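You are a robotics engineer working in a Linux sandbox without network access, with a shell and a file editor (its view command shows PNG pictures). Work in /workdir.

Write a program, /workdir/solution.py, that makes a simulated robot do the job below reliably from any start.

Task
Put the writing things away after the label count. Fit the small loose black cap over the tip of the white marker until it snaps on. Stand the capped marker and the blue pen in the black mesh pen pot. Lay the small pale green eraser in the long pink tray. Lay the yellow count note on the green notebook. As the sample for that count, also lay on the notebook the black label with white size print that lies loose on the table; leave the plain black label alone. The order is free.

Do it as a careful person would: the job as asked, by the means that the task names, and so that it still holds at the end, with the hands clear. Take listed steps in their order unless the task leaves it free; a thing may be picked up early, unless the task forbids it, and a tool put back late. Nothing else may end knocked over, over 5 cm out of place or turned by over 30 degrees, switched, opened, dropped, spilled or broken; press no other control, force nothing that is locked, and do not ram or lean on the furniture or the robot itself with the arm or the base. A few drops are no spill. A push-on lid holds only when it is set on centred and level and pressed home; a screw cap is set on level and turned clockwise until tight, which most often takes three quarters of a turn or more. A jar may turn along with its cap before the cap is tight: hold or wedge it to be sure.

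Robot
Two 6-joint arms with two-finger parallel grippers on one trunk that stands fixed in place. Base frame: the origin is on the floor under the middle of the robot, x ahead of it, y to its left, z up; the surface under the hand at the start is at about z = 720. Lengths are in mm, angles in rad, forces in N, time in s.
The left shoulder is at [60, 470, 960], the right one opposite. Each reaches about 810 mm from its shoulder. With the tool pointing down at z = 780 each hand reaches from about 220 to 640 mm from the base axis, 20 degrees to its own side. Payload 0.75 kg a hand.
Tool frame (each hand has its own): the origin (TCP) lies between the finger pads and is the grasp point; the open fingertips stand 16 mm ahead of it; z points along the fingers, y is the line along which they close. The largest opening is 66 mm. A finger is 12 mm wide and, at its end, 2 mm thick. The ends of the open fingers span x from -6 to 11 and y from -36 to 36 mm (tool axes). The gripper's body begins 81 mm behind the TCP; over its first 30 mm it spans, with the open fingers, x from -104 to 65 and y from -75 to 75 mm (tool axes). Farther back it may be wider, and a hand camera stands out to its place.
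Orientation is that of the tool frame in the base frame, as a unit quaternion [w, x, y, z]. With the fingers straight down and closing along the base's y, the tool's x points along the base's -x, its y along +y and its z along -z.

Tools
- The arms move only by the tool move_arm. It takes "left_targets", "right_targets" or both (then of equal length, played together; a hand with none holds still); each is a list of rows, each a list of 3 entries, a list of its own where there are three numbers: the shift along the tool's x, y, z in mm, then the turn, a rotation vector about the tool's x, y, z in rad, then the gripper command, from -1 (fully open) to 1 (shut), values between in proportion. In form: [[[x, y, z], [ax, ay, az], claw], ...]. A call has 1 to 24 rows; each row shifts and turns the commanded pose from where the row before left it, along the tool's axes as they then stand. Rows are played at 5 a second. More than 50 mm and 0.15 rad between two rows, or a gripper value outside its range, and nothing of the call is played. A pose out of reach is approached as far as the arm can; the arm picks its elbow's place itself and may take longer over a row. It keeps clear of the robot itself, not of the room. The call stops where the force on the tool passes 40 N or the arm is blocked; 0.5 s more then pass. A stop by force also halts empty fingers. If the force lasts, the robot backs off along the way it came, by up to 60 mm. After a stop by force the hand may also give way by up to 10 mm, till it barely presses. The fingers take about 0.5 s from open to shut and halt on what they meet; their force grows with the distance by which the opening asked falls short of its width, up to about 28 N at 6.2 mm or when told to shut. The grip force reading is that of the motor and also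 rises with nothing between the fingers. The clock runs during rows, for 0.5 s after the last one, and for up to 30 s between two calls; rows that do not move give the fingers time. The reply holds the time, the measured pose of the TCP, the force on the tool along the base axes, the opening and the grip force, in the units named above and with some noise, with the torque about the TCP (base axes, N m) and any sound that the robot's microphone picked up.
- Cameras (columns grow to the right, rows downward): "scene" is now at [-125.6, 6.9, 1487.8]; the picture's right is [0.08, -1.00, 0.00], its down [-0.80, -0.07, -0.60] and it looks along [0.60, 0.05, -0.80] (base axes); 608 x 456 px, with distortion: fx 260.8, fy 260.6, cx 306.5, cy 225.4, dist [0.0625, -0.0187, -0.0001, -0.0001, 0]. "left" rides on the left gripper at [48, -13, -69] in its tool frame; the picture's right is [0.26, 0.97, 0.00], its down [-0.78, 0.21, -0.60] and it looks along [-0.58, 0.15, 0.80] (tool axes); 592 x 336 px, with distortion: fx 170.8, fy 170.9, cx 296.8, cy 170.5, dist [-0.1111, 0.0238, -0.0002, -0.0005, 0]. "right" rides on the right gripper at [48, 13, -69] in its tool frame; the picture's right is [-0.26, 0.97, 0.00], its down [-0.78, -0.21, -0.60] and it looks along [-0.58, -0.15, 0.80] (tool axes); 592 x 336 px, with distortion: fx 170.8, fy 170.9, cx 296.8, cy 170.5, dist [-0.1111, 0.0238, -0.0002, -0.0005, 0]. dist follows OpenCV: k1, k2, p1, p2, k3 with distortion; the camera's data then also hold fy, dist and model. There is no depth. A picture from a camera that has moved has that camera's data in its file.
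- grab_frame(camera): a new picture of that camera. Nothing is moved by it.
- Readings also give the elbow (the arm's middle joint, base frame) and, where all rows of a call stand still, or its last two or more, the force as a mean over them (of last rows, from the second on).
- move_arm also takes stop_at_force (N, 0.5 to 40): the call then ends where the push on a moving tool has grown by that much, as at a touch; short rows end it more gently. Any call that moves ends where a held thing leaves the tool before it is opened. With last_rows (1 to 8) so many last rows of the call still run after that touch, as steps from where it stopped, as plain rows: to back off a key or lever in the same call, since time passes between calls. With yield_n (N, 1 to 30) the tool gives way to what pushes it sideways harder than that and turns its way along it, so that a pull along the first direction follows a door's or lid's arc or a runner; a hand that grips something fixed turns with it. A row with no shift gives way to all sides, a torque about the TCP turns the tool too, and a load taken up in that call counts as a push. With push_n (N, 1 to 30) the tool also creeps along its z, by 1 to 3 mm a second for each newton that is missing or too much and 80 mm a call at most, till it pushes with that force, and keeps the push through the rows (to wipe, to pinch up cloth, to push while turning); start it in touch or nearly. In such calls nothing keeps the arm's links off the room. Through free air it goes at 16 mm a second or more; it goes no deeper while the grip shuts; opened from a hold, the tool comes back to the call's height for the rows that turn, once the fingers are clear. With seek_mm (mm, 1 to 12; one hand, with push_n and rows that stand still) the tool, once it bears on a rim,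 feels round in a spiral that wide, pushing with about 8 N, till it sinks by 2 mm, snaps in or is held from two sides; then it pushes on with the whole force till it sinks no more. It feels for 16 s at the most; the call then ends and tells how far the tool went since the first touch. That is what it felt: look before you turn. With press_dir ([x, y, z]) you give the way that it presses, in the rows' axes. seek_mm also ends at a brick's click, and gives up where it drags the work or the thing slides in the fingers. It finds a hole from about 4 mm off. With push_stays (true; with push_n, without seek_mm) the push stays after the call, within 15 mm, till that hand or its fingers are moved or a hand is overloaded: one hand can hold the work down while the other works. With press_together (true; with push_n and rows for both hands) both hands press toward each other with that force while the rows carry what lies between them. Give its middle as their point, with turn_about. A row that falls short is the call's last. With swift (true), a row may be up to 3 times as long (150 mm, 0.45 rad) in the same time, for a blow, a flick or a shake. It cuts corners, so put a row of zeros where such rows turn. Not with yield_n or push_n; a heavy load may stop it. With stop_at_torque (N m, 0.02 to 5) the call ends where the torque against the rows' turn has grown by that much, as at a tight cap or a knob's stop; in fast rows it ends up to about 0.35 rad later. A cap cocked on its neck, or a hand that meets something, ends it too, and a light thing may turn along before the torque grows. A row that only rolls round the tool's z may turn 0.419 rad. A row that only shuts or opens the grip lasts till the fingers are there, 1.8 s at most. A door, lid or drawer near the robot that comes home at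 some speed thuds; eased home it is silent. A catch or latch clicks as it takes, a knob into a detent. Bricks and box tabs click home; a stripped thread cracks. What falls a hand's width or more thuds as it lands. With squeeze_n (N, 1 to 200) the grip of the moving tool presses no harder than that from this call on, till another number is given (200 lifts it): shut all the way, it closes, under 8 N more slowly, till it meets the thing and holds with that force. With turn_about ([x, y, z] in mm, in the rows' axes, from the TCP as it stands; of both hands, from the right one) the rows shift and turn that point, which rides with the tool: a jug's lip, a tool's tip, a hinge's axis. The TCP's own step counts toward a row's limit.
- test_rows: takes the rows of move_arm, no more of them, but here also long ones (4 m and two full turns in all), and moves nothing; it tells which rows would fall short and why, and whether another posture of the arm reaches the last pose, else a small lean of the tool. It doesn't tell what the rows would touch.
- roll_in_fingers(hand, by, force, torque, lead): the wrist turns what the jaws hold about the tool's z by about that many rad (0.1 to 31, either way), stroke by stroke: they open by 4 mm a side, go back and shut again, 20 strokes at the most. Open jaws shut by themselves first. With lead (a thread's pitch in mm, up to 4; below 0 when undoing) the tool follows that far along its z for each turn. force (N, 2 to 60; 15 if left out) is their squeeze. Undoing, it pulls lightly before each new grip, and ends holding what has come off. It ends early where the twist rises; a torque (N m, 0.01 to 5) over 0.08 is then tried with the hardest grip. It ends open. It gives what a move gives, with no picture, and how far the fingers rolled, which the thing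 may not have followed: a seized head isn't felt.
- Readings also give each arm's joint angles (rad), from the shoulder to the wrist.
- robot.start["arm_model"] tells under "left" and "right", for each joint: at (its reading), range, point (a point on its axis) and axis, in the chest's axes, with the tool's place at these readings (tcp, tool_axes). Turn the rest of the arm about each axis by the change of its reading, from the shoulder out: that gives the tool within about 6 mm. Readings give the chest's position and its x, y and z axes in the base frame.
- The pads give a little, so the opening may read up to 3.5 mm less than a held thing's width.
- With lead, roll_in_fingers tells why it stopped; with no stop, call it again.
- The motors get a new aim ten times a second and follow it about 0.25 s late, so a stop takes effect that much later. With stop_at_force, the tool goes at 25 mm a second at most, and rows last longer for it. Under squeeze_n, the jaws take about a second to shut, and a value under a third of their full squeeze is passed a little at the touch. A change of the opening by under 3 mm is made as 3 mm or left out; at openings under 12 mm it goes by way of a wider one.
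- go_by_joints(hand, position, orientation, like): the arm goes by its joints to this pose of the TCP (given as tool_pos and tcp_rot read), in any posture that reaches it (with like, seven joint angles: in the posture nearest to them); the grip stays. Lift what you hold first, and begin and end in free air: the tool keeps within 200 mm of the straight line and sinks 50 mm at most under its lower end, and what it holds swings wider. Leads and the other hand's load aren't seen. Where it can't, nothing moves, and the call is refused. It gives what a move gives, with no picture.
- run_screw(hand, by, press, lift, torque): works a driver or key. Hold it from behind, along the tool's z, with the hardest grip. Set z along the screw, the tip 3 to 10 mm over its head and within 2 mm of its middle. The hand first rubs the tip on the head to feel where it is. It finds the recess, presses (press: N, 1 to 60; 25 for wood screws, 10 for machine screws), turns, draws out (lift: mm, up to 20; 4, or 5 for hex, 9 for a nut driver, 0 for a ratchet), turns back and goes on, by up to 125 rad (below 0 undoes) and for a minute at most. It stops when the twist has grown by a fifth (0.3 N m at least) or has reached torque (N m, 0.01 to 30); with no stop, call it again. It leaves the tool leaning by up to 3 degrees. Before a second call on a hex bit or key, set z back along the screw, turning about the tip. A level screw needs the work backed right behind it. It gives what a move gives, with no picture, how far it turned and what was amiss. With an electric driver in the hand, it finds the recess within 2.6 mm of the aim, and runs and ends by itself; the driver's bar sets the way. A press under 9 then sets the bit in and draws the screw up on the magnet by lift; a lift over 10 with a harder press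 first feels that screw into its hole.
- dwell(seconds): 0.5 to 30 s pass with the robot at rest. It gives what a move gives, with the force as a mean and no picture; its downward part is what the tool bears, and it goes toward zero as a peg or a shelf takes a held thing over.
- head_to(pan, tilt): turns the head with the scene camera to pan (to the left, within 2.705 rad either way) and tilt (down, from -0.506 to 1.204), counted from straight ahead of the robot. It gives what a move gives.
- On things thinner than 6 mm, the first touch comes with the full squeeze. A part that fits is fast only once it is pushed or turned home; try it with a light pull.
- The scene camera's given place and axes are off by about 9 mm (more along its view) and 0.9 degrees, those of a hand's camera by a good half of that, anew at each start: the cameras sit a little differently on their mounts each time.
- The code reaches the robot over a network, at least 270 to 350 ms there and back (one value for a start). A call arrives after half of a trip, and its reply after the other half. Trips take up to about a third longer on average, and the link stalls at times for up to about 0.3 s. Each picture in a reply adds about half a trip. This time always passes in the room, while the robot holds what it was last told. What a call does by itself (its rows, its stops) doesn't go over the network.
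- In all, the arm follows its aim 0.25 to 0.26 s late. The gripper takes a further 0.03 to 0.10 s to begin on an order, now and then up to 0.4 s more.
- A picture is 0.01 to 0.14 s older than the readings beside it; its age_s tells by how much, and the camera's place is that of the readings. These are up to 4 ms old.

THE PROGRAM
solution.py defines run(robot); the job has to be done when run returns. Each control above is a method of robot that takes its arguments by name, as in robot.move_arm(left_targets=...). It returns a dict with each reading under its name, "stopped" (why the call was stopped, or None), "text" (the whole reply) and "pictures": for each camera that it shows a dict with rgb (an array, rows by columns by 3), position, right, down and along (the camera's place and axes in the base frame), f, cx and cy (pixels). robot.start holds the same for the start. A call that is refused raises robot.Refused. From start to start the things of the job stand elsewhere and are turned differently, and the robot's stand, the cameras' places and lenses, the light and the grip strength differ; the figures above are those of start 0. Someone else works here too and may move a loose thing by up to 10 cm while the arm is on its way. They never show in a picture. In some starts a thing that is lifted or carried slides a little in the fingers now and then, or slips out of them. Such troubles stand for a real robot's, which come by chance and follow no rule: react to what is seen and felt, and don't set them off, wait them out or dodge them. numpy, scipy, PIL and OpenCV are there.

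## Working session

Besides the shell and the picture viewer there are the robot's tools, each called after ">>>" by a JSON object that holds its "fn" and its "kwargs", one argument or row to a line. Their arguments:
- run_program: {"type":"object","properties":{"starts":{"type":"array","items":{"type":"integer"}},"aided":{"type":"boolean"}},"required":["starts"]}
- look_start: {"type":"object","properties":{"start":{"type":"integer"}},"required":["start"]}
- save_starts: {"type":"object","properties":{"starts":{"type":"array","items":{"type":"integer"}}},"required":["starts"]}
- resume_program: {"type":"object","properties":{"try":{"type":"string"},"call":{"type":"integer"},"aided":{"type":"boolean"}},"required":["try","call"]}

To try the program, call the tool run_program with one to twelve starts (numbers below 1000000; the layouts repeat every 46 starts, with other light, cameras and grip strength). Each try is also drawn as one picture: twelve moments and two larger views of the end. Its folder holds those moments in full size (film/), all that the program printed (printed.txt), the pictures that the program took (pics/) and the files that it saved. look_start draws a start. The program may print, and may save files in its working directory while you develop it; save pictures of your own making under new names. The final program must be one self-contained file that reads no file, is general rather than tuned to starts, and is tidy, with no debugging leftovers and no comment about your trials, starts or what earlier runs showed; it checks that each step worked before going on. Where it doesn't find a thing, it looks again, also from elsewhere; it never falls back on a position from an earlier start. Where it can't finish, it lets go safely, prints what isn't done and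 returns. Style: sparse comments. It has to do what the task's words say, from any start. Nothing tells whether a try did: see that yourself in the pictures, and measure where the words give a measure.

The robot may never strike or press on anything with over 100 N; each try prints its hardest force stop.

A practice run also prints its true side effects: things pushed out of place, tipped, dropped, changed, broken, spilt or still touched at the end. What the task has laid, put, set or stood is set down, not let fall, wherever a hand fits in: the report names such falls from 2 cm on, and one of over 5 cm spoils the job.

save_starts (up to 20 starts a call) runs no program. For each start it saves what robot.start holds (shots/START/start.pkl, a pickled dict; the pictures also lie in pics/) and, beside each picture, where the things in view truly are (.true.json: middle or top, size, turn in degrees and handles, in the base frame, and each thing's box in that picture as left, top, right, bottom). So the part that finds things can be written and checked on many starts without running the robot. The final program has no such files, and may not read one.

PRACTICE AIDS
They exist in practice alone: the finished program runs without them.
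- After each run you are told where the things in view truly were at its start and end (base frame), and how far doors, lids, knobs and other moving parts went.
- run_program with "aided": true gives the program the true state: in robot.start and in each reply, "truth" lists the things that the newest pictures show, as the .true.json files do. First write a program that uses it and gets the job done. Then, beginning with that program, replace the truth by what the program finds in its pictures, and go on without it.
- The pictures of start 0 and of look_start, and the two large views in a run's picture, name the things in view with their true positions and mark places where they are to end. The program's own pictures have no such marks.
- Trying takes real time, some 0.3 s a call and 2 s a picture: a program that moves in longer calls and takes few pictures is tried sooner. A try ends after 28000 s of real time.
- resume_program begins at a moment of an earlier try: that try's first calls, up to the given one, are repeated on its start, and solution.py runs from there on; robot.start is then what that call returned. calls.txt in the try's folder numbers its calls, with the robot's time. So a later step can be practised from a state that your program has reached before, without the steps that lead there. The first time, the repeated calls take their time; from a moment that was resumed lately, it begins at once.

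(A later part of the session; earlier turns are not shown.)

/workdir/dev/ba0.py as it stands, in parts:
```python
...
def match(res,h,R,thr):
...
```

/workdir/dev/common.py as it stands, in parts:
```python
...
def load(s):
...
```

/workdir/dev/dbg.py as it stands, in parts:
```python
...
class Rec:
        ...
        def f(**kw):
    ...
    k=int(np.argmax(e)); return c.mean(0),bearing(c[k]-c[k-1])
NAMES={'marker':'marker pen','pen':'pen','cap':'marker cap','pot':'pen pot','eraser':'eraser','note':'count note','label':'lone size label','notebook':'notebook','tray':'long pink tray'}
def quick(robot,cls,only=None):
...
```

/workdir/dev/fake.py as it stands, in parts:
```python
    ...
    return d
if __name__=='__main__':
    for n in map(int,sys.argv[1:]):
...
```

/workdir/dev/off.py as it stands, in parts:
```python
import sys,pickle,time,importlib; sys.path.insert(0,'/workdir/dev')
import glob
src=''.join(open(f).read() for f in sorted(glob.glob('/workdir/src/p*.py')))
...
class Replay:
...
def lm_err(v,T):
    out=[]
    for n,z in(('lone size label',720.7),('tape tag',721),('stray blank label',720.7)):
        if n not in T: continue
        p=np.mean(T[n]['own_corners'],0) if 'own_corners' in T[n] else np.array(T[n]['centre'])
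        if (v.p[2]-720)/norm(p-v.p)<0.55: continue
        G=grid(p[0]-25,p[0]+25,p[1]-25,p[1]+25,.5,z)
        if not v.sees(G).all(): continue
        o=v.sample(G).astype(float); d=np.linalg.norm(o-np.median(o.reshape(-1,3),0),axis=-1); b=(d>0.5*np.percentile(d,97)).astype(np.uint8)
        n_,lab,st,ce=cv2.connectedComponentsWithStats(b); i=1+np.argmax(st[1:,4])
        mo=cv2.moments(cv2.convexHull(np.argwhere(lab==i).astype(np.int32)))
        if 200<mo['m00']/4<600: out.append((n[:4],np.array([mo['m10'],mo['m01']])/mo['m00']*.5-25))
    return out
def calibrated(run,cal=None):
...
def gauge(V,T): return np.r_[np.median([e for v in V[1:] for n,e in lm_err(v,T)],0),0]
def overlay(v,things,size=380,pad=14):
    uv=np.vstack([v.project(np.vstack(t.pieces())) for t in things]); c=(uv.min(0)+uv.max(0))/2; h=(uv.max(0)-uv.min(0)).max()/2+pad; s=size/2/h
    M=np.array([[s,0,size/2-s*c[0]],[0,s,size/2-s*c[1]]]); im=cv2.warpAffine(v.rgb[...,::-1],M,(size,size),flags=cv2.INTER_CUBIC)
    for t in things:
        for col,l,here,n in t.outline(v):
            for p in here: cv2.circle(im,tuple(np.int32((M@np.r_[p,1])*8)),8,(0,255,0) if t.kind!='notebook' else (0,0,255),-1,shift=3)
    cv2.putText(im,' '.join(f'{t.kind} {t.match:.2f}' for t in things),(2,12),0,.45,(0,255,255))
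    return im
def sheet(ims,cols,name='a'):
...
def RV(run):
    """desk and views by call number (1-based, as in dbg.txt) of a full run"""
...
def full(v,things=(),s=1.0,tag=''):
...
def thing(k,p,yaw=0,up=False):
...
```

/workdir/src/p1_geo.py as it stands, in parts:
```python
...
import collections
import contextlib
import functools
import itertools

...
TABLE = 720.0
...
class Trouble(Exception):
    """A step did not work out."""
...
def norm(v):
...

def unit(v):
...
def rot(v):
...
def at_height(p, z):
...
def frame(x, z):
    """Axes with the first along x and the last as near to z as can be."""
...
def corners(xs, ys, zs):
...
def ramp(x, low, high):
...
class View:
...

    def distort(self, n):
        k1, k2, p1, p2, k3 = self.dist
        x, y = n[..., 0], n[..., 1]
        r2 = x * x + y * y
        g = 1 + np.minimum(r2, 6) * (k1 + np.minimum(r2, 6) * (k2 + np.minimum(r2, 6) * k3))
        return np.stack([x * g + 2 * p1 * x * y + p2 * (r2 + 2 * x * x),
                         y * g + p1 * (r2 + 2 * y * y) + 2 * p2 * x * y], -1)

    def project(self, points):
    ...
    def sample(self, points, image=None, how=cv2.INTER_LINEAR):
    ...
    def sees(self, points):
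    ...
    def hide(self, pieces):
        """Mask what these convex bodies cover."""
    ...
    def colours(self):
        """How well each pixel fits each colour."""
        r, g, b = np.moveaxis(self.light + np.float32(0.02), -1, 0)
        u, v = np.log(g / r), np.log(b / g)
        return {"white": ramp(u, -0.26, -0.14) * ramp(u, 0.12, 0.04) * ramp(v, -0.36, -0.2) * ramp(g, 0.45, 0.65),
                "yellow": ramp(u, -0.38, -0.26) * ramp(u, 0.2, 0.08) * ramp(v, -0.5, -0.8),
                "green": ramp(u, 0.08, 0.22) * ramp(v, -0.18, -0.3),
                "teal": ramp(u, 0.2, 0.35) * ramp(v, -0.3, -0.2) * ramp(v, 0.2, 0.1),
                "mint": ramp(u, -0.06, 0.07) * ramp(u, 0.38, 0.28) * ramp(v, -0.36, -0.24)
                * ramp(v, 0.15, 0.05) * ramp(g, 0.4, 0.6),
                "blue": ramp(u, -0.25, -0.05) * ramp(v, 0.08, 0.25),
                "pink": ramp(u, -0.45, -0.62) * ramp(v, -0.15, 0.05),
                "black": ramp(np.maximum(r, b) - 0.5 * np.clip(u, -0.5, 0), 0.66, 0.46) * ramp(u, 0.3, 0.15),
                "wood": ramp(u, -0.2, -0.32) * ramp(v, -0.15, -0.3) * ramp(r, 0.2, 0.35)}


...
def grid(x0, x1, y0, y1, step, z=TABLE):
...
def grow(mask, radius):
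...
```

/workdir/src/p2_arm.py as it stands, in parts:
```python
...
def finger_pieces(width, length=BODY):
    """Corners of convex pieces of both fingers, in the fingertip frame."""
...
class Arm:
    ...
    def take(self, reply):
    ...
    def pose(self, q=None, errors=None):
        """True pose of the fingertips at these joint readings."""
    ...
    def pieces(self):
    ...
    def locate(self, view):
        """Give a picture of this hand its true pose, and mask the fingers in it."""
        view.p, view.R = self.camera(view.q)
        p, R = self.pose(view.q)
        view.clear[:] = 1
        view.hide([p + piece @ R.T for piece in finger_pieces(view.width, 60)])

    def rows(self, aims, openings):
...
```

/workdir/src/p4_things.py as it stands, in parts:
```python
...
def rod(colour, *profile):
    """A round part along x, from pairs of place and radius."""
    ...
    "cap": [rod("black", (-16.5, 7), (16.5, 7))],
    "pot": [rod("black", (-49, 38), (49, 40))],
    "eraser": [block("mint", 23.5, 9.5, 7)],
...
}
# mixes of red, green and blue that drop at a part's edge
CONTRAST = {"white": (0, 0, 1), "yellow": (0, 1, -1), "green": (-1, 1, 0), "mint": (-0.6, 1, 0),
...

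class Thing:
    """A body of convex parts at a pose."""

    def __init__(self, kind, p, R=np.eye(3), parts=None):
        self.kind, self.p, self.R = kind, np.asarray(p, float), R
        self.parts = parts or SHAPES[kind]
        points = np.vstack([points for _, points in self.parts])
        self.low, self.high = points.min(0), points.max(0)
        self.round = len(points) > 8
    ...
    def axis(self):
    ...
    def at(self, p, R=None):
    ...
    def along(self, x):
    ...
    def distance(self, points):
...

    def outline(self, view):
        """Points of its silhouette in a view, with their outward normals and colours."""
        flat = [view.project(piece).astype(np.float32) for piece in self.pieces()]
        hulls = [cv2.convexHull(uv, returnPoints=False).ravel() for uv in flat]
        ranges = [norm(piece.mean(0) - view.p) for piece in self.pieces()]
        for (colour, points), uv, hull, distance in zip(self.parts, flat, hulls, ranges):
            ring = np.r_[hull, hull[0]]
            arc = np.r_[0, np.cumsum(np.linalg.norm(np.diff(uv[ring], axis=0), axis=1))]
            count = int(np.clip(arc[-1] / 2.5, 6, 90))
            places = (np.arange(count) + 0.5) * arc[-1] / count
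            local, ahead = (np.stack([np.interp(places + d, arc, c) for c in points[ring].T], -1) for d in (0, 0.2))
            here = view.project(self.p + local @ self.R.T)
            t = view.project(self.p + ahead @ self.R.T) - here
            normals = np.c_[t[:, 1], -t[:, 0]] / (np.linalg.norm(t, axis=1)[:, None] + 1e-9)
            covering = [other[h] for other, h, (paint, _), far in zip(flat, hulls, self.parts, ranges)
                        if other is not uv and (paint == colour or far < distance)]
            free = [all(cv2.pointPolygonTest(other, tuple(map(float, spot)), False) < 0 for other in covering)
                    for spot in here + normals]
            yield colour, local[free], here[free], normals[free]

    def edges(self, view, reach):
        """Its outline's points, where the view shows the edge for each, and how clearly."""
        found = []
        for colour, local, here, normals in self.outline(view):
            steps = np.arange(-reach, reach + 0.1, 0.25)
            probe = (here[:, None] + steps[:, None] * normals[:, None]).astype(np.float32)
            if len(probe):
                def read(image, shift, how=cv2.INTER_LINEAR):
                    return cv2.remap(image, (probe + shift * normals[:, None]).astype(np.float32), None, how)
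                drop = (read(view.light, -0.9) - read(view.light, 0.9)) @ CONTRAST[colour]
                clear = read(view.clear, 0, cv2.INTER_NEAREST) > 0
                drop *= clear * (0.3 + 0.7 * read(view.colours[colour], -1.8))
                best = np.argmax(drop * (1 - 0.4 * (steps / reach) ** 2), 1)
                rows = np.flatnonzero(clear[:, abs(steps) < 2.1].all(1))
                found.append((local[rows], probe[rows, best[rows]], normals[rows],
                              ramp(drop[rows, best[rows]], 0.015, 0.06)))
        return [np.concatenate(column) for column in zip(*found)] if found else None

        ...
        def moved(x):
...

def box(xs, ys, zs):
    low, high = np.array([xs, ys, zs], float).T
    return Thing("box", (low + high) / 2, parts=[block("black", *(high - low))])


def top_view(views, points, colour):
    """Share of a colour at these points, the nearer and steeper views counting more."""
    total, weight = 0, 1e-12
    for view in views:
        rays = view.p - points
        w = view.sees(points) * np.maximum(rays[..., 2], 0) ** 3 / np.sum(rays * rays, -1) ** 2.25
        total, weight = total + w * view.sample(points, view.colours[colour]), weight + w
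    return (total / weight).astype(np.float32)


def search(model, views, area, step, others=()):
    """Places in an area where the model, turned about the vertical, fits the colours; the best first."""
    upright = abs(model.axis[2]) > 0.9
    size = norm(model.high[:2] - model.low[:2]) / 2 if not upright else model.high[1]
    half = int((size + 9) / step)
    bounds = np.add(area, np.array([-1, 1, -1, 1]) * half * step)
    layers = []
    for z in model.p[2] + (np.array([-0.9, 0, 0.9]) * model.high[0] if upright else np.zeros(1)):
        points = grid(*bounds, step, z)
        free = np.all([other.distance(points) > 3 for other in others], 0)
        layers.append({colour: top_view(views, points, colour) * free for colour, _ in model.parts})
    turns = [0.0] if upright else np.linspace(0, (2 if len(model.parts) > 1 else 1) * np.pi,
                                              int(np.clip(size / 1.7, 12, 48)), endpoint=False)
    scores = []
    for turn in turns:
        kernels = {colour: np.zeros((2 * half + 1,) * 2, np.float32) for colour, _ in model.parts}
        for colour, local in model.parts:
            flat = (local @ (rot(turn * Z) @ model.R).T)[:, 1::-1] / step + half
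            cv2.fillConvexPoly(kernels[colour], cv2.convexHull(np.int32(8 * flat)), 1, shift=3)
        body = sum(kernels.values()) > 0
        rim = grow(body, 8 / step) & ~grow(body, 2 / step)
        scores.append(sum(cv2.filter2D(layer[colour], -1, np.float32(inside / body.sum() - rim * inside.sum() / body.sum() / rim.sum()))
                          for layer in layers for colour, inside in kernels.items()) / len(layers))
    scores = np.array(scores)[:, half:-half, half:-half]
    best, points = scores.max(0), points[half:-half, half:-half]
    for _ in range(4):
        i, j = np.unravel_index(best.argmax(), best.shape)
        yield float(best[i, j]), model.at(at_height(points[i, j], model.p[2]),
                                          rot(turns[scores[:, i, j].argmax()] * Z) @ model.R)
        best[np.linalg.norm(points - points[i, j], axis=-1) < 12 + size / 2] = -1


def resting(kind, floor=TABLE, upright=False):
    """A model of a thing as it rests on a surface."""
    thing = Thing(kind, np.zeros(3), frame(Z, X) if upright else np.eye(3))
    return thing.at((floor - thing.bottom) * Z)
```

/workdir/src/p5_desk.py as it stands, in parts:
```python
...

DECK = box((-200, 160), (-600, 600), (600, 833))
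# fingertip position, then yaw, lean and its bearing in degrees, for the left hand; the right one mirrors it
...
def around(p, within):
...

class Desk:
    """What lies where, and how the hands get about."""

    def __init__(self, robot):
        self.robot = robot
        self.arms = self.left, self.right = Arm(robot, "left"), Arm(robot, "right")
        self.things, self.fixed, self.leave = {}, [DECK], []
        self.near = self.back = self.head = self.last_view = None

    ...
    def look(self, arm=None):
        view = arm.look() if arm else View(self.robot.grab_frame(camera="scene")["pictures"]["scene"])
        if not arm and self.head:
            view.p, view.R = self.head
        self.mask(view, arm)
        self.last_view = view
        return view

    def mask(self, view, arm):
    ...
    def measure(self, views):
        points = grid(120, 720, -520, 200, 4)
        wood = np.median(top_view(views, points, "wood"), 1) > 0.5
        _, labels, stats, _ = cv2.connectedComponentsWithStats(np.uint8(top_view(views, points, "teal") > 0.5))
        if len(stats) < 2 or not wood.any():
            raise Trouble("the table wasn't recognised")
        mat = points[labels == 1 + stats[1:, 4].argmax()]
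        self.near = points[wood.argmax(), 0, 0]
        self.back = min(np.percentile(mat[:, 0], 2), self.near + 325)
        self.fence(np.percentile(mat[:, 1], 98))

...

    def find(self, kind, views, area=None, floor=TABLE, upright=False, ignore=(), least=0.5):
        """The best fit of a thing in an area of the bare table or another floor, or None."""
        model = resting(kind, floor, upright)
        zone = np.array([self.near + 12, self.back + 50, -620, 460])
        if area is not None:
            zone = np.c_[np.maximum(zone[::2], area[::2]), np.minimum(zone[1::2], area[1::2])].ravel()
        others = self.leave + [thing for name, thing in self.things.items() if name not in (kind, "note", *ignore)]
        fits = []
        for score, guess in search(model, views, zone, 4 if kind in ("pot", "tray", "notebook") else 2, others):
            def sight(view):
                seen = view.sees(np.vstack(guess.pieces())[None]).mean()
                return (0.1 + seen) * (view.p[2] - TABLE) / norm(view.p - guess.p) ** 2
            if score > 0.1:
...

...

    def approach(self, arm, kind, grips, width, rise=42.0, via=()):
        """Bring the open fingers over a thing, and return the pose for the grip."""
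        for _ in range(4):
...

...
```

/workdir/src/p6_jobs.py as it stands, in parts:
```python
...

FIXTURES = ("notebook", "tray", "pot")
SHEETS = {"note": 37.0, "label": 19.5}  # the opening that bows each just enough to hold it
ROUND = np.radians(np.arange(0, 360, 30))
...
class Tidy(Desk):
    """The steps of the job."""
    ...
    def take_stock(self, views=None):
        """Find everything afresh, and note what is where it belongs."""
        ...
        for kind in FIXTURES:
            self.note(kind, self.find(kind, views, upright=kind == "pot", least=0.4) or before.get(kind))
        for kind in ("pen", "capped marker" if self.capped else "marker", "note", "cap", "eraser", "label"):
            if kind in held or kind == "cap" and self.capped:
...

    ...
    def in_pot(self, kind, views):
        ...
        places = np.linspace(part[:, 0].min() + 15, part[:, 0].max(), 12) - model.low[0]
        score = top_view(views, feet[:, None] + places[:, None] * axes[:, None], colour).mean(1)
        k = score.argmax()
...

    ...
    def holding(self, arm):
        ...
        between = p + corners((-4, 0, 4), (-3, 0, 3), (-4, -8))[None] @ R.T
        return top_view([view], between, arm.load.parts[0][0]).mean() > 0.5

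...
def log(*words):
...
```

View /workdir/dev/v/a.png

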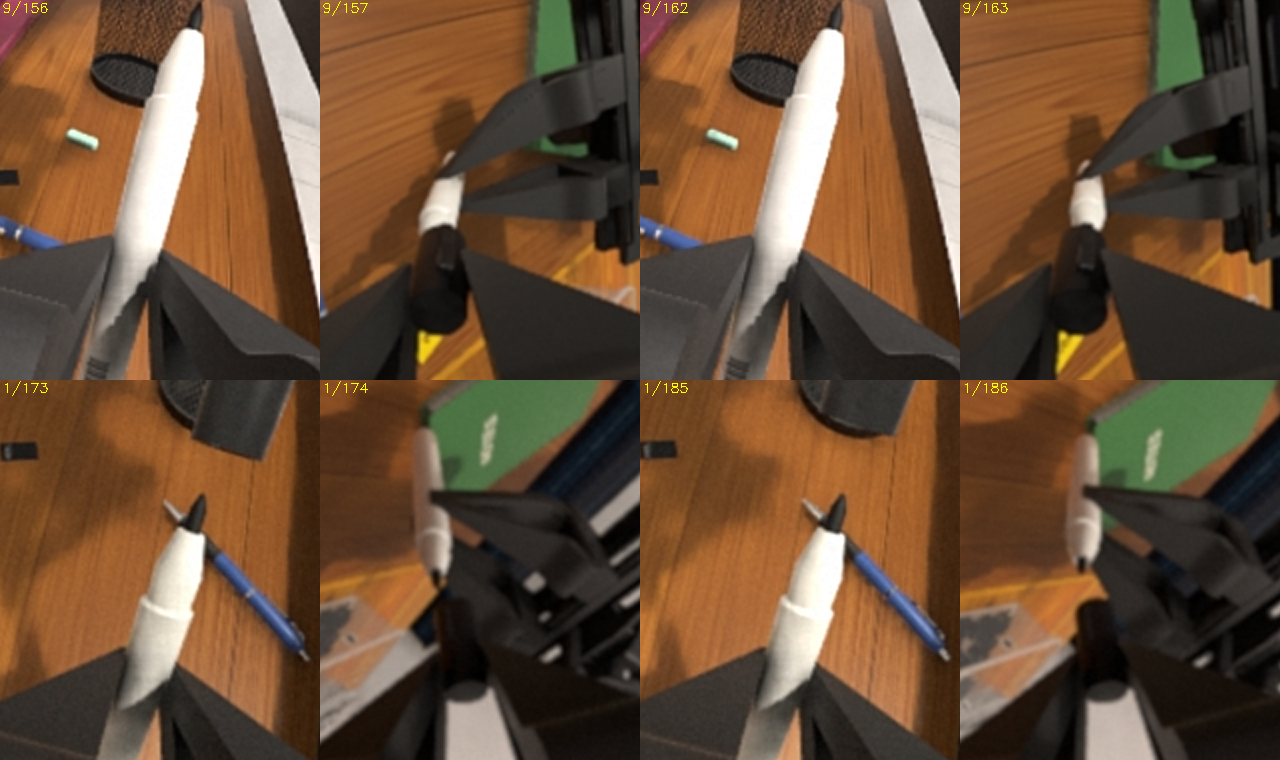

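```bash
cd /workdir/dev && sed -n 104,107p ../runs/015_start1/dbg.txt; sed -n '313,400p' ../runs/015_start1/dbg.txt | grep -v -E "^\S+    [a-z]+ (marker )?\[" | cut -c1-175 | head -64; cat > x.py <<'E'
from off import *
r=Replay('015_start1'); d=Tidy(r); c=pickle.load(open('/workdir/runs/015_start1/cal.pkl','rb'))
for a in d.arms: a.errors,a.mount=c[a.side]
F=frame(unit([0,-1,1.05]),X)
for i,(n,kw,rep) in enumerate(r.log):
    if 165<i<197 and n=='move_arm':
        for a in d.arms: a.take(rep)
        print(i+1,[k[0] for k in kw],len(list(kw.values())[0]),(d.right.pose()[0]-d.left.pose()[0])@F,d.right.force,np.round(d.right.q[:3]*1000))
E
python3 x.py
```

```text
[186|0]  apart [91.3  4.6]
[193|477]  in [76.7  2.9]
[194|479]  in [59.2  7.4]
[195|481]  push 4 [53.5  8.2] False
[509|1258] job marker
[509|1258] pick left marker
[511|0]  refind 0.35 marker [434.5 165.2 726.7] yaw 59 up 0 m 0.95 true [426.0, 169.0, 727.0]
[519|1279]  lowered left p [443.7 181.2 722.6] lean 1 w 33.8 g 0.0 F [ 3.5 -1.7  1.5] miss [-0.2  0.1  0.9]
[523|1286]  holding left True 11.9
[523|1286] picked left p [438.1 170.  753.2] lean 0 w 11.9 g 30.2 F [ 12.1 -10.4  -7.8]
[523|1286] pick right cap
[527|0]  refind 1.35 cap [332.7 -70.9 736.5] yaw 0 up 90 m 0.94 true [326.0, -67.0, 736.0]
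[533|1310]  lowered right p [332.8 -71.2 735.8] lean 1 w 33.5 g 0.0 F [-3.4 -3.8  5. ] miss [ 0.1 -0.2 -2.2]
[538|1319]  holding right True 13.0
[538|1319] picked right p [334.5 -71.6 769.2] lean 0 w 13.0 g 29.9 F [ 0.2 -1.4 -8.5]
[538|1319] meet
[542|0]  sight left 0.89 in hand [-17.5  -0.1  -5.3] [0.998, -0.013, -0.063] marker [331.3  66.5 809.3] yaw -88 up 49 m 0.00 true [325.0, 70.0, 807.0]
[543|1339] push_cap_home
[550|0]  sight left 0.84 in hand [-17.5  -0.1  -5.5] [0.998, -0.014, -0.067] marker [331.9  65.3 809. ] yaw -88 up 49 m 0.00 true [326.0, 68.0, 807.0]
[550|0]  holding left True 11.9
[550|0]  sight right 0.71 in hand [-0.   0.4 -1.3] [0.076, -0.022, -0.997] cap [333.4   6.6 878.3] yaw -93 up 48 m 0.00 true [329.0, 11.0, 879.0]
[550|0]  holding right True 12.6
[550|0]  apart [90.9  1.1]
[555|0]  sight left 0.83 in hand [-17.4  -0.2  -6.1] [0.997, -0.016, -0.078] marker [331.9  65.5 809.1] yaw -87 up 50 m 0.00 true [326.0, 68.0, 807.0]
[555|0]  holding left True 11.9
[555|0]  sight right 0.72 in hand [-0.5  1.   0.6] [0.018, -0.045, -0.999] cap [335.6   6.5 878.4] yaw -81 up 48 m 0.00 true [331.0, 10.0, 880.0]
[555|0]  holding right True 12.6
[555|0]  apart [91.1  0.3]
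[559|1359]  in [76.2  3.5]
[560|1361]  in [56.7  6.8]
[561|1363]  push 4 [53.4  7.8] False
[562|1365]  push 7 [51.9  7.3] False
[563|1367]  push 10 [51.8  6.7] False
[564|1368]  push 13 [51.7  6.4] False
[565|1370]  push 16 [50.8  5.9] False
[566|1372]  push 19 [48.1  6.3] False
[567|1374]  push 22 [43.   9.6] False
[570|1379] push_cap_home
[576|0]  sight left 0.72 in hand [-21.7   1.4  -3.8] [0.988, -0.029, 0.154] marker [328.2  69.  801.8] yaw -86 up 36 m 0.00 true [324.0, 76.0, 805.0]
[576|0]  holding left True 11.9
[576|0]  sight right 0.65 in hand [-4.  -0.7  1.2] [-0.303, -0.004, -0.953] cap [337.6   4.  876.9] yaw -58 up 49 m 0.00 true [330.0, 5.0, 883.0]
[576|0]  holding right True 12.6
[576|0]  apart [98.5 17.7]
[583|0]  sight left 0.84 in hand [-20.9   0.3  -7.6] [0.956, 0.004, 0.295] marker [329.7  71.7 805.2] yaw -88 up 28 m 0.00 true [324.0, 76.0, 806.0]
[583|0]  holding left True 11.9
[583|0]  sight right 0.47 in hand [-4.4 -0.6  1.4] [-0.38, -0.011, -0.925] cap [333.   -7.1 858. ] yaw -80 up 35 m 0.00 true [324.0, -6.0, 863.0]
[583|0]  holding right True 12.6
[583|0]  apart [94.7  7.9]
[590|0]  sight left 0.81 in hand [-20.6   0.1  -8.5] [0.954, 0.006, 0.298] marker [330.1  72.2 805.9] yaw -88 up 28 m 0.00 true [324.0, 77.0, 806.0]
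[590|0]  holding left True 11.9
[590|0]  sight right 0.45 in hand [-5.9 -0.5  3. ] [-0.501, -0.007, -0.866] cap [334.  -12.6 849.2] yaw -80 up 27 m 0.00 true [323.0, -13.0, 853.0]
[590|0]  holding right True 12.6
[590|0]  apart [95.3  1.4]
[590|0]  !! push_cap_home Trouble the right hand can't reach
[590|0] recover
[590|0]  holding right True 12.6
[590|0]  holding left True 11.9
[590|0]  set_down right cap
[600|1429]  set right p [318.2 -47.  793.6] lean 29 w 23.4 g 0.1 F [16.4 18.6 -7.4]
[600|1429]  set_down left marker
[610|1451]  set left p [432.2  90.  777.7] lean 17 w 23.0 g 0.1 F [ -0.5   0.2 -10.1]
[610|1451] take_stock
[624|1495] job label
[624|1495] pick left label
[627|0]  refind 8.17 label [306.8 -20.5 720.3] yaw -6 up 0 m 0.53 true [410.0, -100.0, 721.0]
[629|0]  refind 5.53 label [302.1 -18.8 720.3] yaw -0 up 0 m 0.39 true [410.0, -100.0, 721.0]
[635|1518]  lowered left p [299.6 -26.  730.5] lean 1 w 32.4 g 1.5 F [-5.8  5.1 18.5] miss [-2.6 -7.2  8.5]
[642|0]  holding left False 19.4
167 ['r'] 10 [118.4  -6.7   0.6] [ -5.5 -10.5   2.6] [ 908.  274. 2123.]
168 ['r'] 5 [75.8 -7.3  0.2] [-4.9 -9.3  5.8] [ 960.  406. 2040.]
169 ['r'] 2 [ 75.7 -12.   -1. ] [-4.9 -8.6  6.2] [ 961.  409. 2036.]
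170 ['r'] 2 [75.4 -9.4  0.6] [-4.7 -9.8  4.4] [ 961.  409. 2036.]
171 ['r'] 2 [ 75.3 -10.5   1.4] [-3.9 -3.8  5. ] [ 964.  410. 2034.]
172 ['r'] 2 [ 74.2 -10.2  -1.7] [-6.  -9.3  2.5] [ 964.  410. 2034.]
175 ['r'] 2 [69.9 -5.6 -0.8] [-0.8 -2.2 -8.3] [ 967.  411. 2007.]
176 ['r'] 2 [ 76.2 -13.5   0.8] [ 4.9  4.  -9.1] [ 966.  393. 2005.]
177 ['r'] 2 [ 76.4 -13.3   1. ] [ 2.6  2.4 -8.5] [ 966.  392. 2005.]
180 ['r'] 2 [ 75.7 -10.9   0.1] [ 1.7  0.1 -8.6] [ 969.  385. 1985.]
181 ['r'] 2 [ 76.2 -14.7  -1.2] [ 1.   2.2 -6.8] [ 975.  382. 1984.]
182 ['r'] 2 [ 76.9 -14.3   1.5] [ 2.6  1.2 -7.2] [ 975.  382. 1982.]
183 ['r'] 2 [ 77.2 -14.5   2. ] [-0.4  0.2 -7.2] [ 975.  382. 1981.]
184 ['r'] 2 [ 77.4 -13.    2.1] [ 0.8  0.9 -7.8] [ 974.  381. 1981.]
187 ['r'] 2 [76.3 -7.2 -0.6] [-0.4  1.  -7.9] [ 970.  376. 1949.]
188 ['r'] 4 [ 68.8 -11.3   1.2] [ -6.1 -11.    4.8] [ 975.  402. 1926.]
189 ['r'] 2 [ 67.5 -12.    0. ] [-6.4 -8.1  4.2] [ 976.  406. 1923.]
190 ['r'] 2 [ 67.4 -11.6   0. ] [-5.3 -7.4  2.9] [ 975.  407. 1922.]
191 ['r'] 2 [ 67.8 -10.5   1.1] [-3.7 -7.6  5.2] [ 975.  406. 1922.]
192 ['r'] 2 [67.2 -9.1 -0.4] [-6.1 -8.1  3. ] [ 975.  406. 1922.]
193 ['r'] 5 [ 63.3 -11.3   3.6] [ -6.7 -16.1   8.3] [ 976.  437. 1896.]
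194 ['r'] 5 [ 45.7 -13.7   7.3] [-4.  -9.2  5.9] [ 990.  493. 1853.]
195 ['l', 'r'] 4 [ 40.  -14.7   7.7] [-2.5 -5.1  7.1] [ 995.  501. 1851.]
196 ['l', 'r'] 4 [ 38.  -14.4   7.3] [-1.7 -7.   6.5] [ 993.  505. 1851.]
197 ['l', 'r'] 4 [ 38.7 -14.5   7.4] [-1.3 -7.3 10.4] [ 991.  504. 1852.]
```

```bash
cd /workdir && cp -r src /tmp/src_015 && python3 - <<'E'
s=open('src/p1_geo.py').read()
s=s.replace("import contextlib\n","import contextlib\nimport copy\n")
s=s.replace('''    def distort(self, n):''','''    def within(self, p, R):
        """The same picture, with its pose told in another frame."""
        view = copy.copy(self)
        view.p, view.R, view.colours, view.light = R.T @ (self.p - p), R.T @ self.R, self.colours, self.light
        return view

    def distort(self, n):''')
s=s.replace('''        u, v = np.log(g / r), np.log(b / g)
''','''        u, v = np.log(g / r), np.log(b / g)
        dark = ramp(np.maximum(r, b) - 0.5 * np.clip(u, -0.5, 0), 0.66, 0.46)
        grey = ramp(u + v, -0.85, -0.5) * ramp(u, -0.5, -0.36) * ramp(g, 0.85, 0.62)
''')
s=s.replace('''"black": ramp(np.maximum(r, b) - 0.5 * np.clip(u, -0.5, 0), 0.66, 0.46) * ramp(u, 0.3, 0.15),''','''"black": np.maximum(dark, grey) * ramp(u, 0.3, 0.15),''')
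open('src/p1_geo.py','w').write(s)

s=open('src/p2_arm.py').read()
s=s.replace('''        view.hide([p + piece @ R.T for piece in finger_pieces(view.width, 60)])
''','''        links = [corners((-30, -5), side * (view.width / 2 + np.array([6, y])), (-55, -85))
                 for side in (-1, 1) for y in (40, 75)]
        view.hide([p + piece @ R.T for piece in finger_pieces(view.width, 60) + links])
''')
open('src/p2_arm.py','w').write(s)

s=open('src/p4_things.py').read()
old=s[s.index("    def outline(self, view):"):s.index("    def edges(self")]
new='''    def outline(self, view):
        """Points of its silhouette in a view, with their outward normals and colours."""
        eye = (view.p - self.p) @ self.R
        facing = frame(np.clip(eye, self.low, self.high) - eye + 1e-6, (0.3, 0.5, 0.8))

        def flat(points):
            q = (points - eye) @ facing
            return np.float32(170 * q[:, 1:] / np.maximum(q[:, :1], 1e-3))

        hulls = [points[cv2.convexHull(flat(points), returnPoints=False).ravel()] for _, points in self.parts]
        for (colour, _), hull in zip(self.parts, hulls):
            ring = np.vstack([hull, hull[:1]])
            arc = np.r_[0, np.cumsum(np.linalg.norm(np.diff(ring, axis=0), axis=1))]
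            local = np.stack([np.interp(np.linspace(0, arc[-1], 500), arc, c) for c in ring.T], -1)
            here = view.project(self.p + local @ self.R.T)
            t = np.diff(here, axis=0)
            length = np.linalg.norm(t, axis=1) + 1e-9
            run = np.cumsum(length * np.all(abs(here[1:] - view.c) < view.c, 1))
            count = int(min(run[-1] / 2.5, 90))
            rows = np.searchsorted(run, (np.arange(count) + 0.5) * run[-1] / max(count, 1))
            beyond = flat(local[rows]) + outward(flat(local[rows + 1]) - flat(local[rows]))
            for (paint, _), other in zip(self.parts, hulls):
                nearer = norm(other.mean(0) - eye) < norm(hull.mean(0) - eye)
                if other is not hull and self.kind != "pot" and (paint == colour or nearer):
                    edge = flat(other)
                    free = np.array([cv2.pointPolygonTest(edge, spot, False) < 0 for spot in beyond.tolist()], bool)
                    rows, beyond = rows[free], beyond[free]
            yield colour, local[rows], here[rows], outward(t[rows])

'''
s=s.replace(old,new)
s=s.replace('''class Thing:''','''def outward(tangents):
    return tangents[:, ::-1] * [1, -1] / (np.linalg.norm(tangents, axis=1)[:, None] + 1e-9)


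class Thing:''')
s=s.replace('''"pot": [rod("black", (-49, 38), (49, 40))],''','''"pot": [rod("black", (-49, 38), (-43, 38)), rod("black", (46, 40), (49, 40))],''')
old=s[s.index("def search("):s.index("def resting")]
new='''def search(model, views, area, step, others=()):
    """Places in an area where the model, turned about the vertical, fits the colours; the best first."""
    upright = abs(model.axis[2]) > 0.9
    size = model.high[1] if upright else norm(model.high[:2] - model.low[:2]) / 2
    half = int((size + 9) / step)
    bounds = np.add(area, np.array([-1, 1, -1, 1]) * half * step)
    colours = {colour for colour, _ in model.parts}
    layers = []
    for z in model.p[2] + (np.array([0.9, 0, -0.9]) * model.high[0] if upright else np.zeros(1)):
        points = grid(*bounds, step, z)
        taken = np.any([other.distance(points) < 3 for other in others], 0)
        layers.append({colour: top_view(views, points, [colour]) * ~taken for colour in colours})
    ground = np.maximum(top_view(views, points, {"wood", "yellow", "pink", "green"} - colours, 0.8), taken)
    turns = np.linspace(0, min(len(colours), 2) * np.pi, 1 if upright else int(np.clip(size / 1.7, 12, 48)), False)
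    scores = []
    for turn in turns:
        kernels = {colour: np.zeros((2 * half + 1,) * 2, np.float32) for colour in colours}
        for colour, local in model.parts:
            flat = (local @ (rot(turn * Z) @ model.R).T)[:, 1::-1] / step + half
            cv2.fillConvexPoly(kernels[colour], cv2.convexHull(np.int32(8 * flat)), 1, shift=3)
        body = sum(kernels.values()) > 0
        rim = grow(body, 8 / step) & ~grow(body, 2 / step)
        rim = np.float32(rim / rim.sum())
        score = sum(cv2.filter2D(layer[colour], -1, inside - rim * inside.sum())
                    for layer in layers for colour, inside in kernels.items())
        scores.append(score / len(layers) / body.sum() * ramp(cv2.filter2D(ground, -1, rim), 0.45, 0.8))
    scores = np.array(scores)[:, half:-half, half:-half]
    best, points = scores.max(0), points[half:-half, half:-half]
    for _ in range(4):
        i, j = np.unravel_index(best.argmax(), best.shape)
        yield float(best[i, j]), model.at(at_height(points[i, j], model.p[2]),
                                          rot(turns[scores[:, i, j].argmax()] * Z) @ model.R)
        best[np.linalg.norm(points - points[i, j], axis=-1) < 12 + size / 2] = -1


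'''
s=s.replace(old,new)
old=s[s.index("def top_view("):s.index("def search(")]
new='''def top_view(views, points, colours, unseen=0.0):
    """Share of some colours at these points, the nearer and steeper views counting more."""
    total, weight = 1e-12 * unseen, 1e-12
    for view in views:
        rays = view.p - points
        w = view.sees(points) * np.maximum(rays[..., 2], 0) ** 3 / np.sum(rays * rays, -1) ** 2.25
        share = view.sample(points, np.max([view.colours[colour] for colour in colours], 0))
        total, weight = total + w * share, weight + w
    return (total / weight).astype(np.float32)


'''
s=s.replace(old,new)
open('src/p4_things.py','w').write(s)

s=open('src/p5_desk.py').read()
s=s.replace('points, "wood")','points, ["wood"])').replace('points, "teal")','points, ["teal"])')
old=s[s.index("    def find(self"):s.index("    def approach(self")]
new='''    def find(self, kind, views, area=None, floor=TABLE, upright=False, ignore=()):
        """The best fit of a thing in an area of the bare table or another floor, or None."""
        model = resting(kind, floor, upright)
        zone = np.array([self.near + 12, self.back + 50, -620, 460])
        if area is not None:
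            zone = np.c_[np.maximum(zone[::2], area[::2]), np.minimum(zone[1::2], area[1::2])].ravel()
        ignore = (kind, *ignore) + (() if kind in ("label", "cap") else ("note",))
        others = self.leave + [thing for name, thing in self.things.items() if name not in ignore]
        best = None
        for score, guess in search(model, views, zone, 4 if kind in FIXTURES else 2, others):
            if score > 0.1:
                fit = guess.fit_either_way(best_views(views, guess))
                fit.match += 0.5 * score
                best = fit if fit.match > (best.match if best else 0.6) else best
        return best

    def refind(self, kind, views, within=125):
        """Look for a thing around where it was. Tells how far it has moved."""
        old = self.things[kind]
        new = old.fit_either_way(views)
        if new.match < 0.55:
            new = self.find(kind, views, around(old.p, within), old.bottom, abs(old.axis[2]) > 0.9)
            if new is None:
                raise Trouble(f"the {kind} isn't where it was")
        self.things[kind] = new
        return norm(new.p - old.p) + 0.5 * new.high[0] * norm(new.axis - old.axis)

'''
s=s.replace(old,new)
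s=s.replace('''DECK = box''','''FIXTURES = ("notebook", "tray", "pot")
DECK = box''')
s=s.replace('''class Desk:''','''def best_views(views, thing, count=4):
    def sight(view):
        seen = view.sees(np.vstack(thing.pieces())[None]).mean()
        return (0.1 + seen) * (view.p[2] - TABLE) / norm(view.p - thing.p) ** 2
    return sorted(views, key=sight)[-count:]


class Desk:''')
s=s.replace('''        self.mask(view, arm)
        self.last_view = view''','''        self.mask(view, arm)
        view.hands = {each: each.pose() for each in self.arms}
        self.last_view = view''')
open('src/p5_desk.py','w').write(s)

s=open('src/p4_things.py').read()
s=s.replace('''

def box(xs''','''
    def fit_either_way(self, views):
        """Like fit, but a lying stick is also tried end for end."""
        guesses = [self]
        if len(self.parts) > 1 and abs(self.axis[2]) < 0.5:
            guesses += [self.at(self.along(x), rot(np.pi * Z) @ self.R) for x in (-9, 0, 9)]
        return max((guess.fit(views) for guess in guesses), key=lambda thing: thing.match)


def box(xs''')
open('src/p4_things.py','w').write(s)
s=open('src/p6_jobs.py').read()
s=s.replace('FIXTURES = ("notebook", "tray", "pot")\n','').replace(', least=0.4)',')')
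s=s.replace('axes[:, None], colour).mean(1)','axes[:, None], [colour]).mean(1)').replace('between, arm.load.parts[0][0])','between, arm.load.parts[0][:1])')
open('src/p6_jobs.py','w').write(s)
E
cd dev && cat > ev.py <<'E'
from off import *
import re
NAMES={'marker':'marker pen','capped marker':'marker pen','pen':'pen','cap':'marker cap','pot':'pen pot','eraser':'eraser','note':'count note','label':'lone size label','notebook':'notebook','tray':'long pink tray'}
def stock_sets(run):
    d,V=RV(run); L=open(f'/workdir/runs/{run}/dbg.txt').read().split('\n'); out=[]
    for a,b in zip(L,L[1:]):
        if a.endswith('take_stock'):
            i,j=[int(re.match(r'\[(\d+)',x)[1]) for x in(a,b)]
            out.append([v for k,v in V.items() if (i if i<j else 0)<k<=j])
    return d,V,out
def report(d,vs,T,G,tag):
    d.things={}; d.capped=T['marker cap']['centre'][2]>780 if 'marker cap' in T else False
    t=time.time(); d.take_stock(vs); o=[]
    for k in('notebook','tray','pot','pen','capped marker' if d.capped else 'marker','note','cap','eraser','label'):
        if k in d.things and NAMES[k] in T:
            th=d.things[k]; e=norm((th.p-G-T[NAMES[k]]['centre'])[:2]); o.append(f'{k[:5]} {th.match:.2f}/{e:.0f}'+'D'*(k in d.done)+'!'*(e>9))
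        else: o.append(k[:5]+' --')
    print(tag,len(vs),*o,f'{time.time()-t:.0f}s',flush=True)
if __name__=='__main__':
  for run in sys.argv[1:]:
    if run[:3]=='005':
        r,A,V=calibrated(run); d=Tidy(r); d.measure(V); report(d,V,r.truth,gauge(V,r.truth),run); continue
    d,V,S=stock_sets(run); G=gauge(S[0],S[0][-1].T)
    for vs in S[:int(os.environ.get('N',99))]: report(d,vs,vs[-1].T,G,run)
E
sed -i 's/^import glob/import glob,os/' off.py; export OMP_NUM_THREADS=1 OPENBLAS_NUM_THREADS=1; (python3 ev.py 005_start{0,1,4,9,11,16} 015_start9 > f0.txt 2>&1 & python3 ev.py 015_start1 > f1.txt 2>&1; wait); cat f0.txt f1.txt
```

```text
005_start0 21 noteb 0.63/41! tray -- pot 0.67/2 pen 1.20/4 marke 1.36/2 note 0.98/0 cap 1.01/1 erase 1.07/1 label 1.24/1 15s
005_start1 21 noteb 0.67/45! tray 0.95/1 pot 0.74/2 pen 1.13/5 marke 1.30/3 note 1.00/2 cap 1.04/2 erase 0.85/3 label 1.14/2 17s
005_start4 21 noteb -- tray 1.03/3 pot 0.77/2 pen 0.81/4 marke 1.38/3 note 1.01/3 cap 0.96/4 erase 0.96/3 label 1.23/1 14s
005_start9 21 noteb 0.67/42! tray 0.75/78! pot 0.74/1 pen 1.13/4 marke 1.13/7 note 1.01/1 cap 1.05/0 erase 1.04/0 label 1.18/0 16s
005_start11 21 noteb 1.02/7 tray 0.84/3 pot 0.76/2 pen 1.18/5 marke 1.36/3 note 1.00/1 cap 1.01/2 erase 0.79/4 label 1.24/1 18s
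005_start16 21 noteb 1.23/5 tray 0.77/2 pot 0.71/5 pen 0.86/3 marke 1.37/2 note 0.99/2 cap 1.01/2 erase 0.98/4 label 1.23/1 16s
015_start9 17 noteb -- tray 0.86/1 pot 0.74/1 pen 1.19/4 marke 1.36/1 note 1.04/1 cap 0.95/1 erase 1.10/1 label 1.22/0 15s
015_start9 5 noteb -- tray 0.80/1 pot 0.73/1 pen 0.95/5 marke 1.14/2 note 0.93/1 cap 0.81/116! erase 0.98/2 label 0.61/202! 8s
015_start9 5 noteb 0.66/42! tray 0.84/0 pot 0.75/4 pen 1.01/5 marke 1.15/2 note 0.91/1 cap 0.81/1 erase 1.06/1 label 1.07/1 9s
015_start9 5 noteb 1.01/2 tray 0.63/69! pot 0.63/2 pen 0.00/2D cappe 0.00/16D! note 1.37/3 cap -- erase 0.96/1 label 1.11/1 3s
015_start9 5 noteb -- tray 0.65/73! pot 0.72/1 pen 0.95/444! cappe 0.00/18D! note 1.04/6 cap -- erase 1.01/1 label 0.99/1 5s
015_start9 5 noteb -- tray 0.68/97! pot 0.68/4 pen -- cappe 0.00/16D! note 0.98/3 cap -- erase 1.01/2 label 1.07/1 5s
015_start9 5 noteb 0.98/2 tray 0.72/5 pot 0.64/2 pen 0.00/2D cappe 0.00/8D note 1.21/4D cap -- erase 0.90/1 label 0.60/484D! 2s
015_start9 5 noteb -- tray 0.79/1 pot 0.72/1 pen 0.92/440! cappe 0.00/18D! note 1.04/6 cap -- erase 0.91/1D label 1.01/1 5s
015_start9 5 noteb 0.60/34! tray 0.67/92! pot 0.69/4 pen 0.93/432! cappe 0.00/9D note 1.19/3D cap -- erase 0.98/0D label 1.05/1 5s
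015_start9 5 noteb 1.00/2 tray 0.63/64! pot 0.62/3 pen 0.00/2D cappe 0.00/6D note 1.24/4D cap -- erase 0.94/2D label 1.12/1 3s
015_start1 17 noteb 1.06/2 tray 1.00/2 pot 0.77/2 pen 1.15/5 marke 1.37/2 note 0.98/2 cap 1.01/2 erase 0.86/3 label 1.13/1 15s
015_start1 5 noteb -- tray 0.74/3 pot 0.68/0 pen 1.01/5 marke 1.33/3 note 0.95/2 cap 0.90/2 erase 0.93/1D label 0.88/2 7s
015_start1 5 noteb 1.07/4 tray 0.84/1 pot 0.63/2 pen 1.07/5 marke 1.17/9 note 0.89/2 cap 0.92/2 erase 0.93/2D label 1.01/1 7s
015_start1 5 noteb 1.04/3 tray 0.81/0 pot 0.67/3 pen 0.99/5 marke 1.33/3 note 1.32/2 cap 0.98/2 erase 0.81/3D label 1.02/2 7s
015_start1 5 noteb -- tray -- pot 0.68/1 pen 1.02/5 marke 1.14/4 note 1.35/2 cap 0.96/1 erase 0.96/2 label 0.91/2 7s
015_start1 5 noteb 1.03/4 tray 0.83/2 pot 0.66/1 pen -- marke 1.20/4 note 1.30/2 cap 1.10/0 erase 0.93/2D label 1.01/1 8s
015_start1 5 noteb 1.04/2 tray 0.72/3 pot 0.68/3 pen -- marke 1.23/4 note 1.39/2 cap 1.01/1 erase 0.83/2D label 0.78/6 8s
015_start1 5 noteb -- tray 0.71/4 pot 0.68/1 pen 0.85/519! marke 1.14/4 note 1.34/2 cap 1.01/7 erase 0.91/0D label 0.94/35! 7s
015_start1 5 noteb 1.08/4 tray 0.82/2 pot 0.64/3 pen 0.62/521! marke 1.19/3 note 1.30/2 cap 1.09/0 erase 0.93/2D label 1.02/1 8s
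015_start1 5 noteb 0.99/3 tray 0.78/4 pot 0.64/1 pen 0.00/4D marke 1.21/4 note 1.40/5D cap 1.04/1 erase 0.77/3D label 1.03/1 5s
015_start1 5 noteb -- tray 0.77/2 pot 0.70/1 pen 0.00/28D! marke 1.14/4 note 1.02/5 cap 0.83/1 erase 0.90/1D label 0.92/1 5s
015_start1 5 noteb 1.02/4 tray 0.81/1 pot 0.67/4 pen 0.00/6D marke 1.20/4 note 1.35/5D cap 1.00/1 erase 0.93/2D label 1.03/1 5s
015_start1 5 noteb 1.00/3 tray 0.77/1 pot 0.66/3 pen 0.00/24D! marke 1.26/3 note 1.40/5D cap 1.13/3 erase 0.78/2D label 1.02/2 5s
015_start1 5 noteb -- tray 0.73/2 pot 0.70/0 pen 0.00/28D! marke 1.04/3 note 0.96/5 cap 0.71/8 erase 0.88/1D label 0.89/2 5s
015_start1 5 noteb 1.04/4 tray 0.84/1 pot 0.73/3 pen 0.00/4D marke 1.16/2 note 1.36/5D cap 1.19/3 erase 0.93/2D label 1.00/1 5s
015_start1 5 noteb 1.00/3 tray 0.80/1 pot 0.68/3 pen 0.00/24D! marke 1.15/3 note 1.39/5D cap 1.04/4 erase 0.71/1D label 1.03/2 6s
015_start1 5 noteb -- tray 0.76/2 pot 0.68/1 pen 0.00/9D! marke -- note 0.99/5 cap 1.08/3 erase 0.88/1D label 0.91/2 4s
015_start1 5 noteb 1.03/4 tray 0.83/1 pot 0.66/2 pen 0.00/4D marke -- note 1.35/5D cap 1.06/3 erase 0.94/1D label 0.99/1 5s
015_start1 5 noteb 1.01/3 tray 0.78/1 pot 0.63/3 pen 0.00/24D! marke -- note 1.39/5D cap 1.06/3 erase 0.77/1D label 1.02/2 6s
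```

```bash
cd /workdir && python3 - <<'E'
s=open('src/p4_things.py').read()
s=s.replace('''    ground = np.maximum(top_view(views, points, {"wood", "yellow", "pink", "green"} - colours, 0.8), taken)
''','''    ground = top_view(views, points, {"wood", "yellow", "pink", "green", "teal"} - colours, 0.8)
    ground[taken | (model.kind in FIXTURES)] = 1
''')
s=s.replace('''# mixes of red''','''FIXTURES = ("notebook", "tray", "pot")
# mixes of red''')
open('src/p4_things.py','w').write(s)
s=open('src/p5_desk.py').read()
s=s.replace('FIXTURES = ("notebook", "tray", "pot")\n','')
open('src/p5_desk.py','w').write(s)
E
cd dev && cat > x.py <<'E'
from off import *
d,V=RV('015_start1'); d9,V9=RV('015_start9')
G1=np.array([5.3,-5.1,0]); G9=np.array([-4.6,-2.6,0])
ims=[]
for W,G,i in((V9,G9,197),(V,G1,261)):
    t=W[i].T['pen']; p=thing('pen',(t['centre']+G)[:2],t['yaw']+180); ims.append(overlay(W[i],[p],300))
for W,G,L in((V,G1,(298,317,336,355,373)),(V9,G9,(181,235))):
    for i in L:
        p=thing('pot',(W[i].T['pen pot']['centre']+G)[:2]); f=p.fit([W[i]]); print(i,f.p-p.p,f.match); ims.append(overlay(W[i],[f],300))
for W,G,L in((V,G1,(51,)),(V9,G9,(52,91))):
    for i in L:
        t=W[i].T['long pink tray']; p=thing('tray',(t['centre']+G)[:2],t['yaw']); f=p.fit([W[i]]); print(i,f.p-p.p,f.match); ims.append(cv2.resize(full(W[i],[f])[:,128:464],(300,300)))
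sheet(ims,4)
E
python3 x.py
```

```text
298 [ 2.7 -0.5  0. ] 0.537306510789354
317 [4.6 0.9 0. ] 0.5279610207108523
336 [3.8 1.2 0. ] 0.48424334110542644
355 [3.8 1.5 0. ] 0.49213707920281846
373 [-0.1  1.7  0. ] 0.6015779268815985
181 [ 0.7 -0.6  0. ] 0.5061429189854103
235 [-2.   0.3  0. ] 0.5873792951135197
51 [-2.3 -2.8  0. ] 0.9123302763895792
52 [-1.3  3.4  0. ] 0.8339483950910492
91 [-0.4  0.5  0. ] 0.8393789801058509
```

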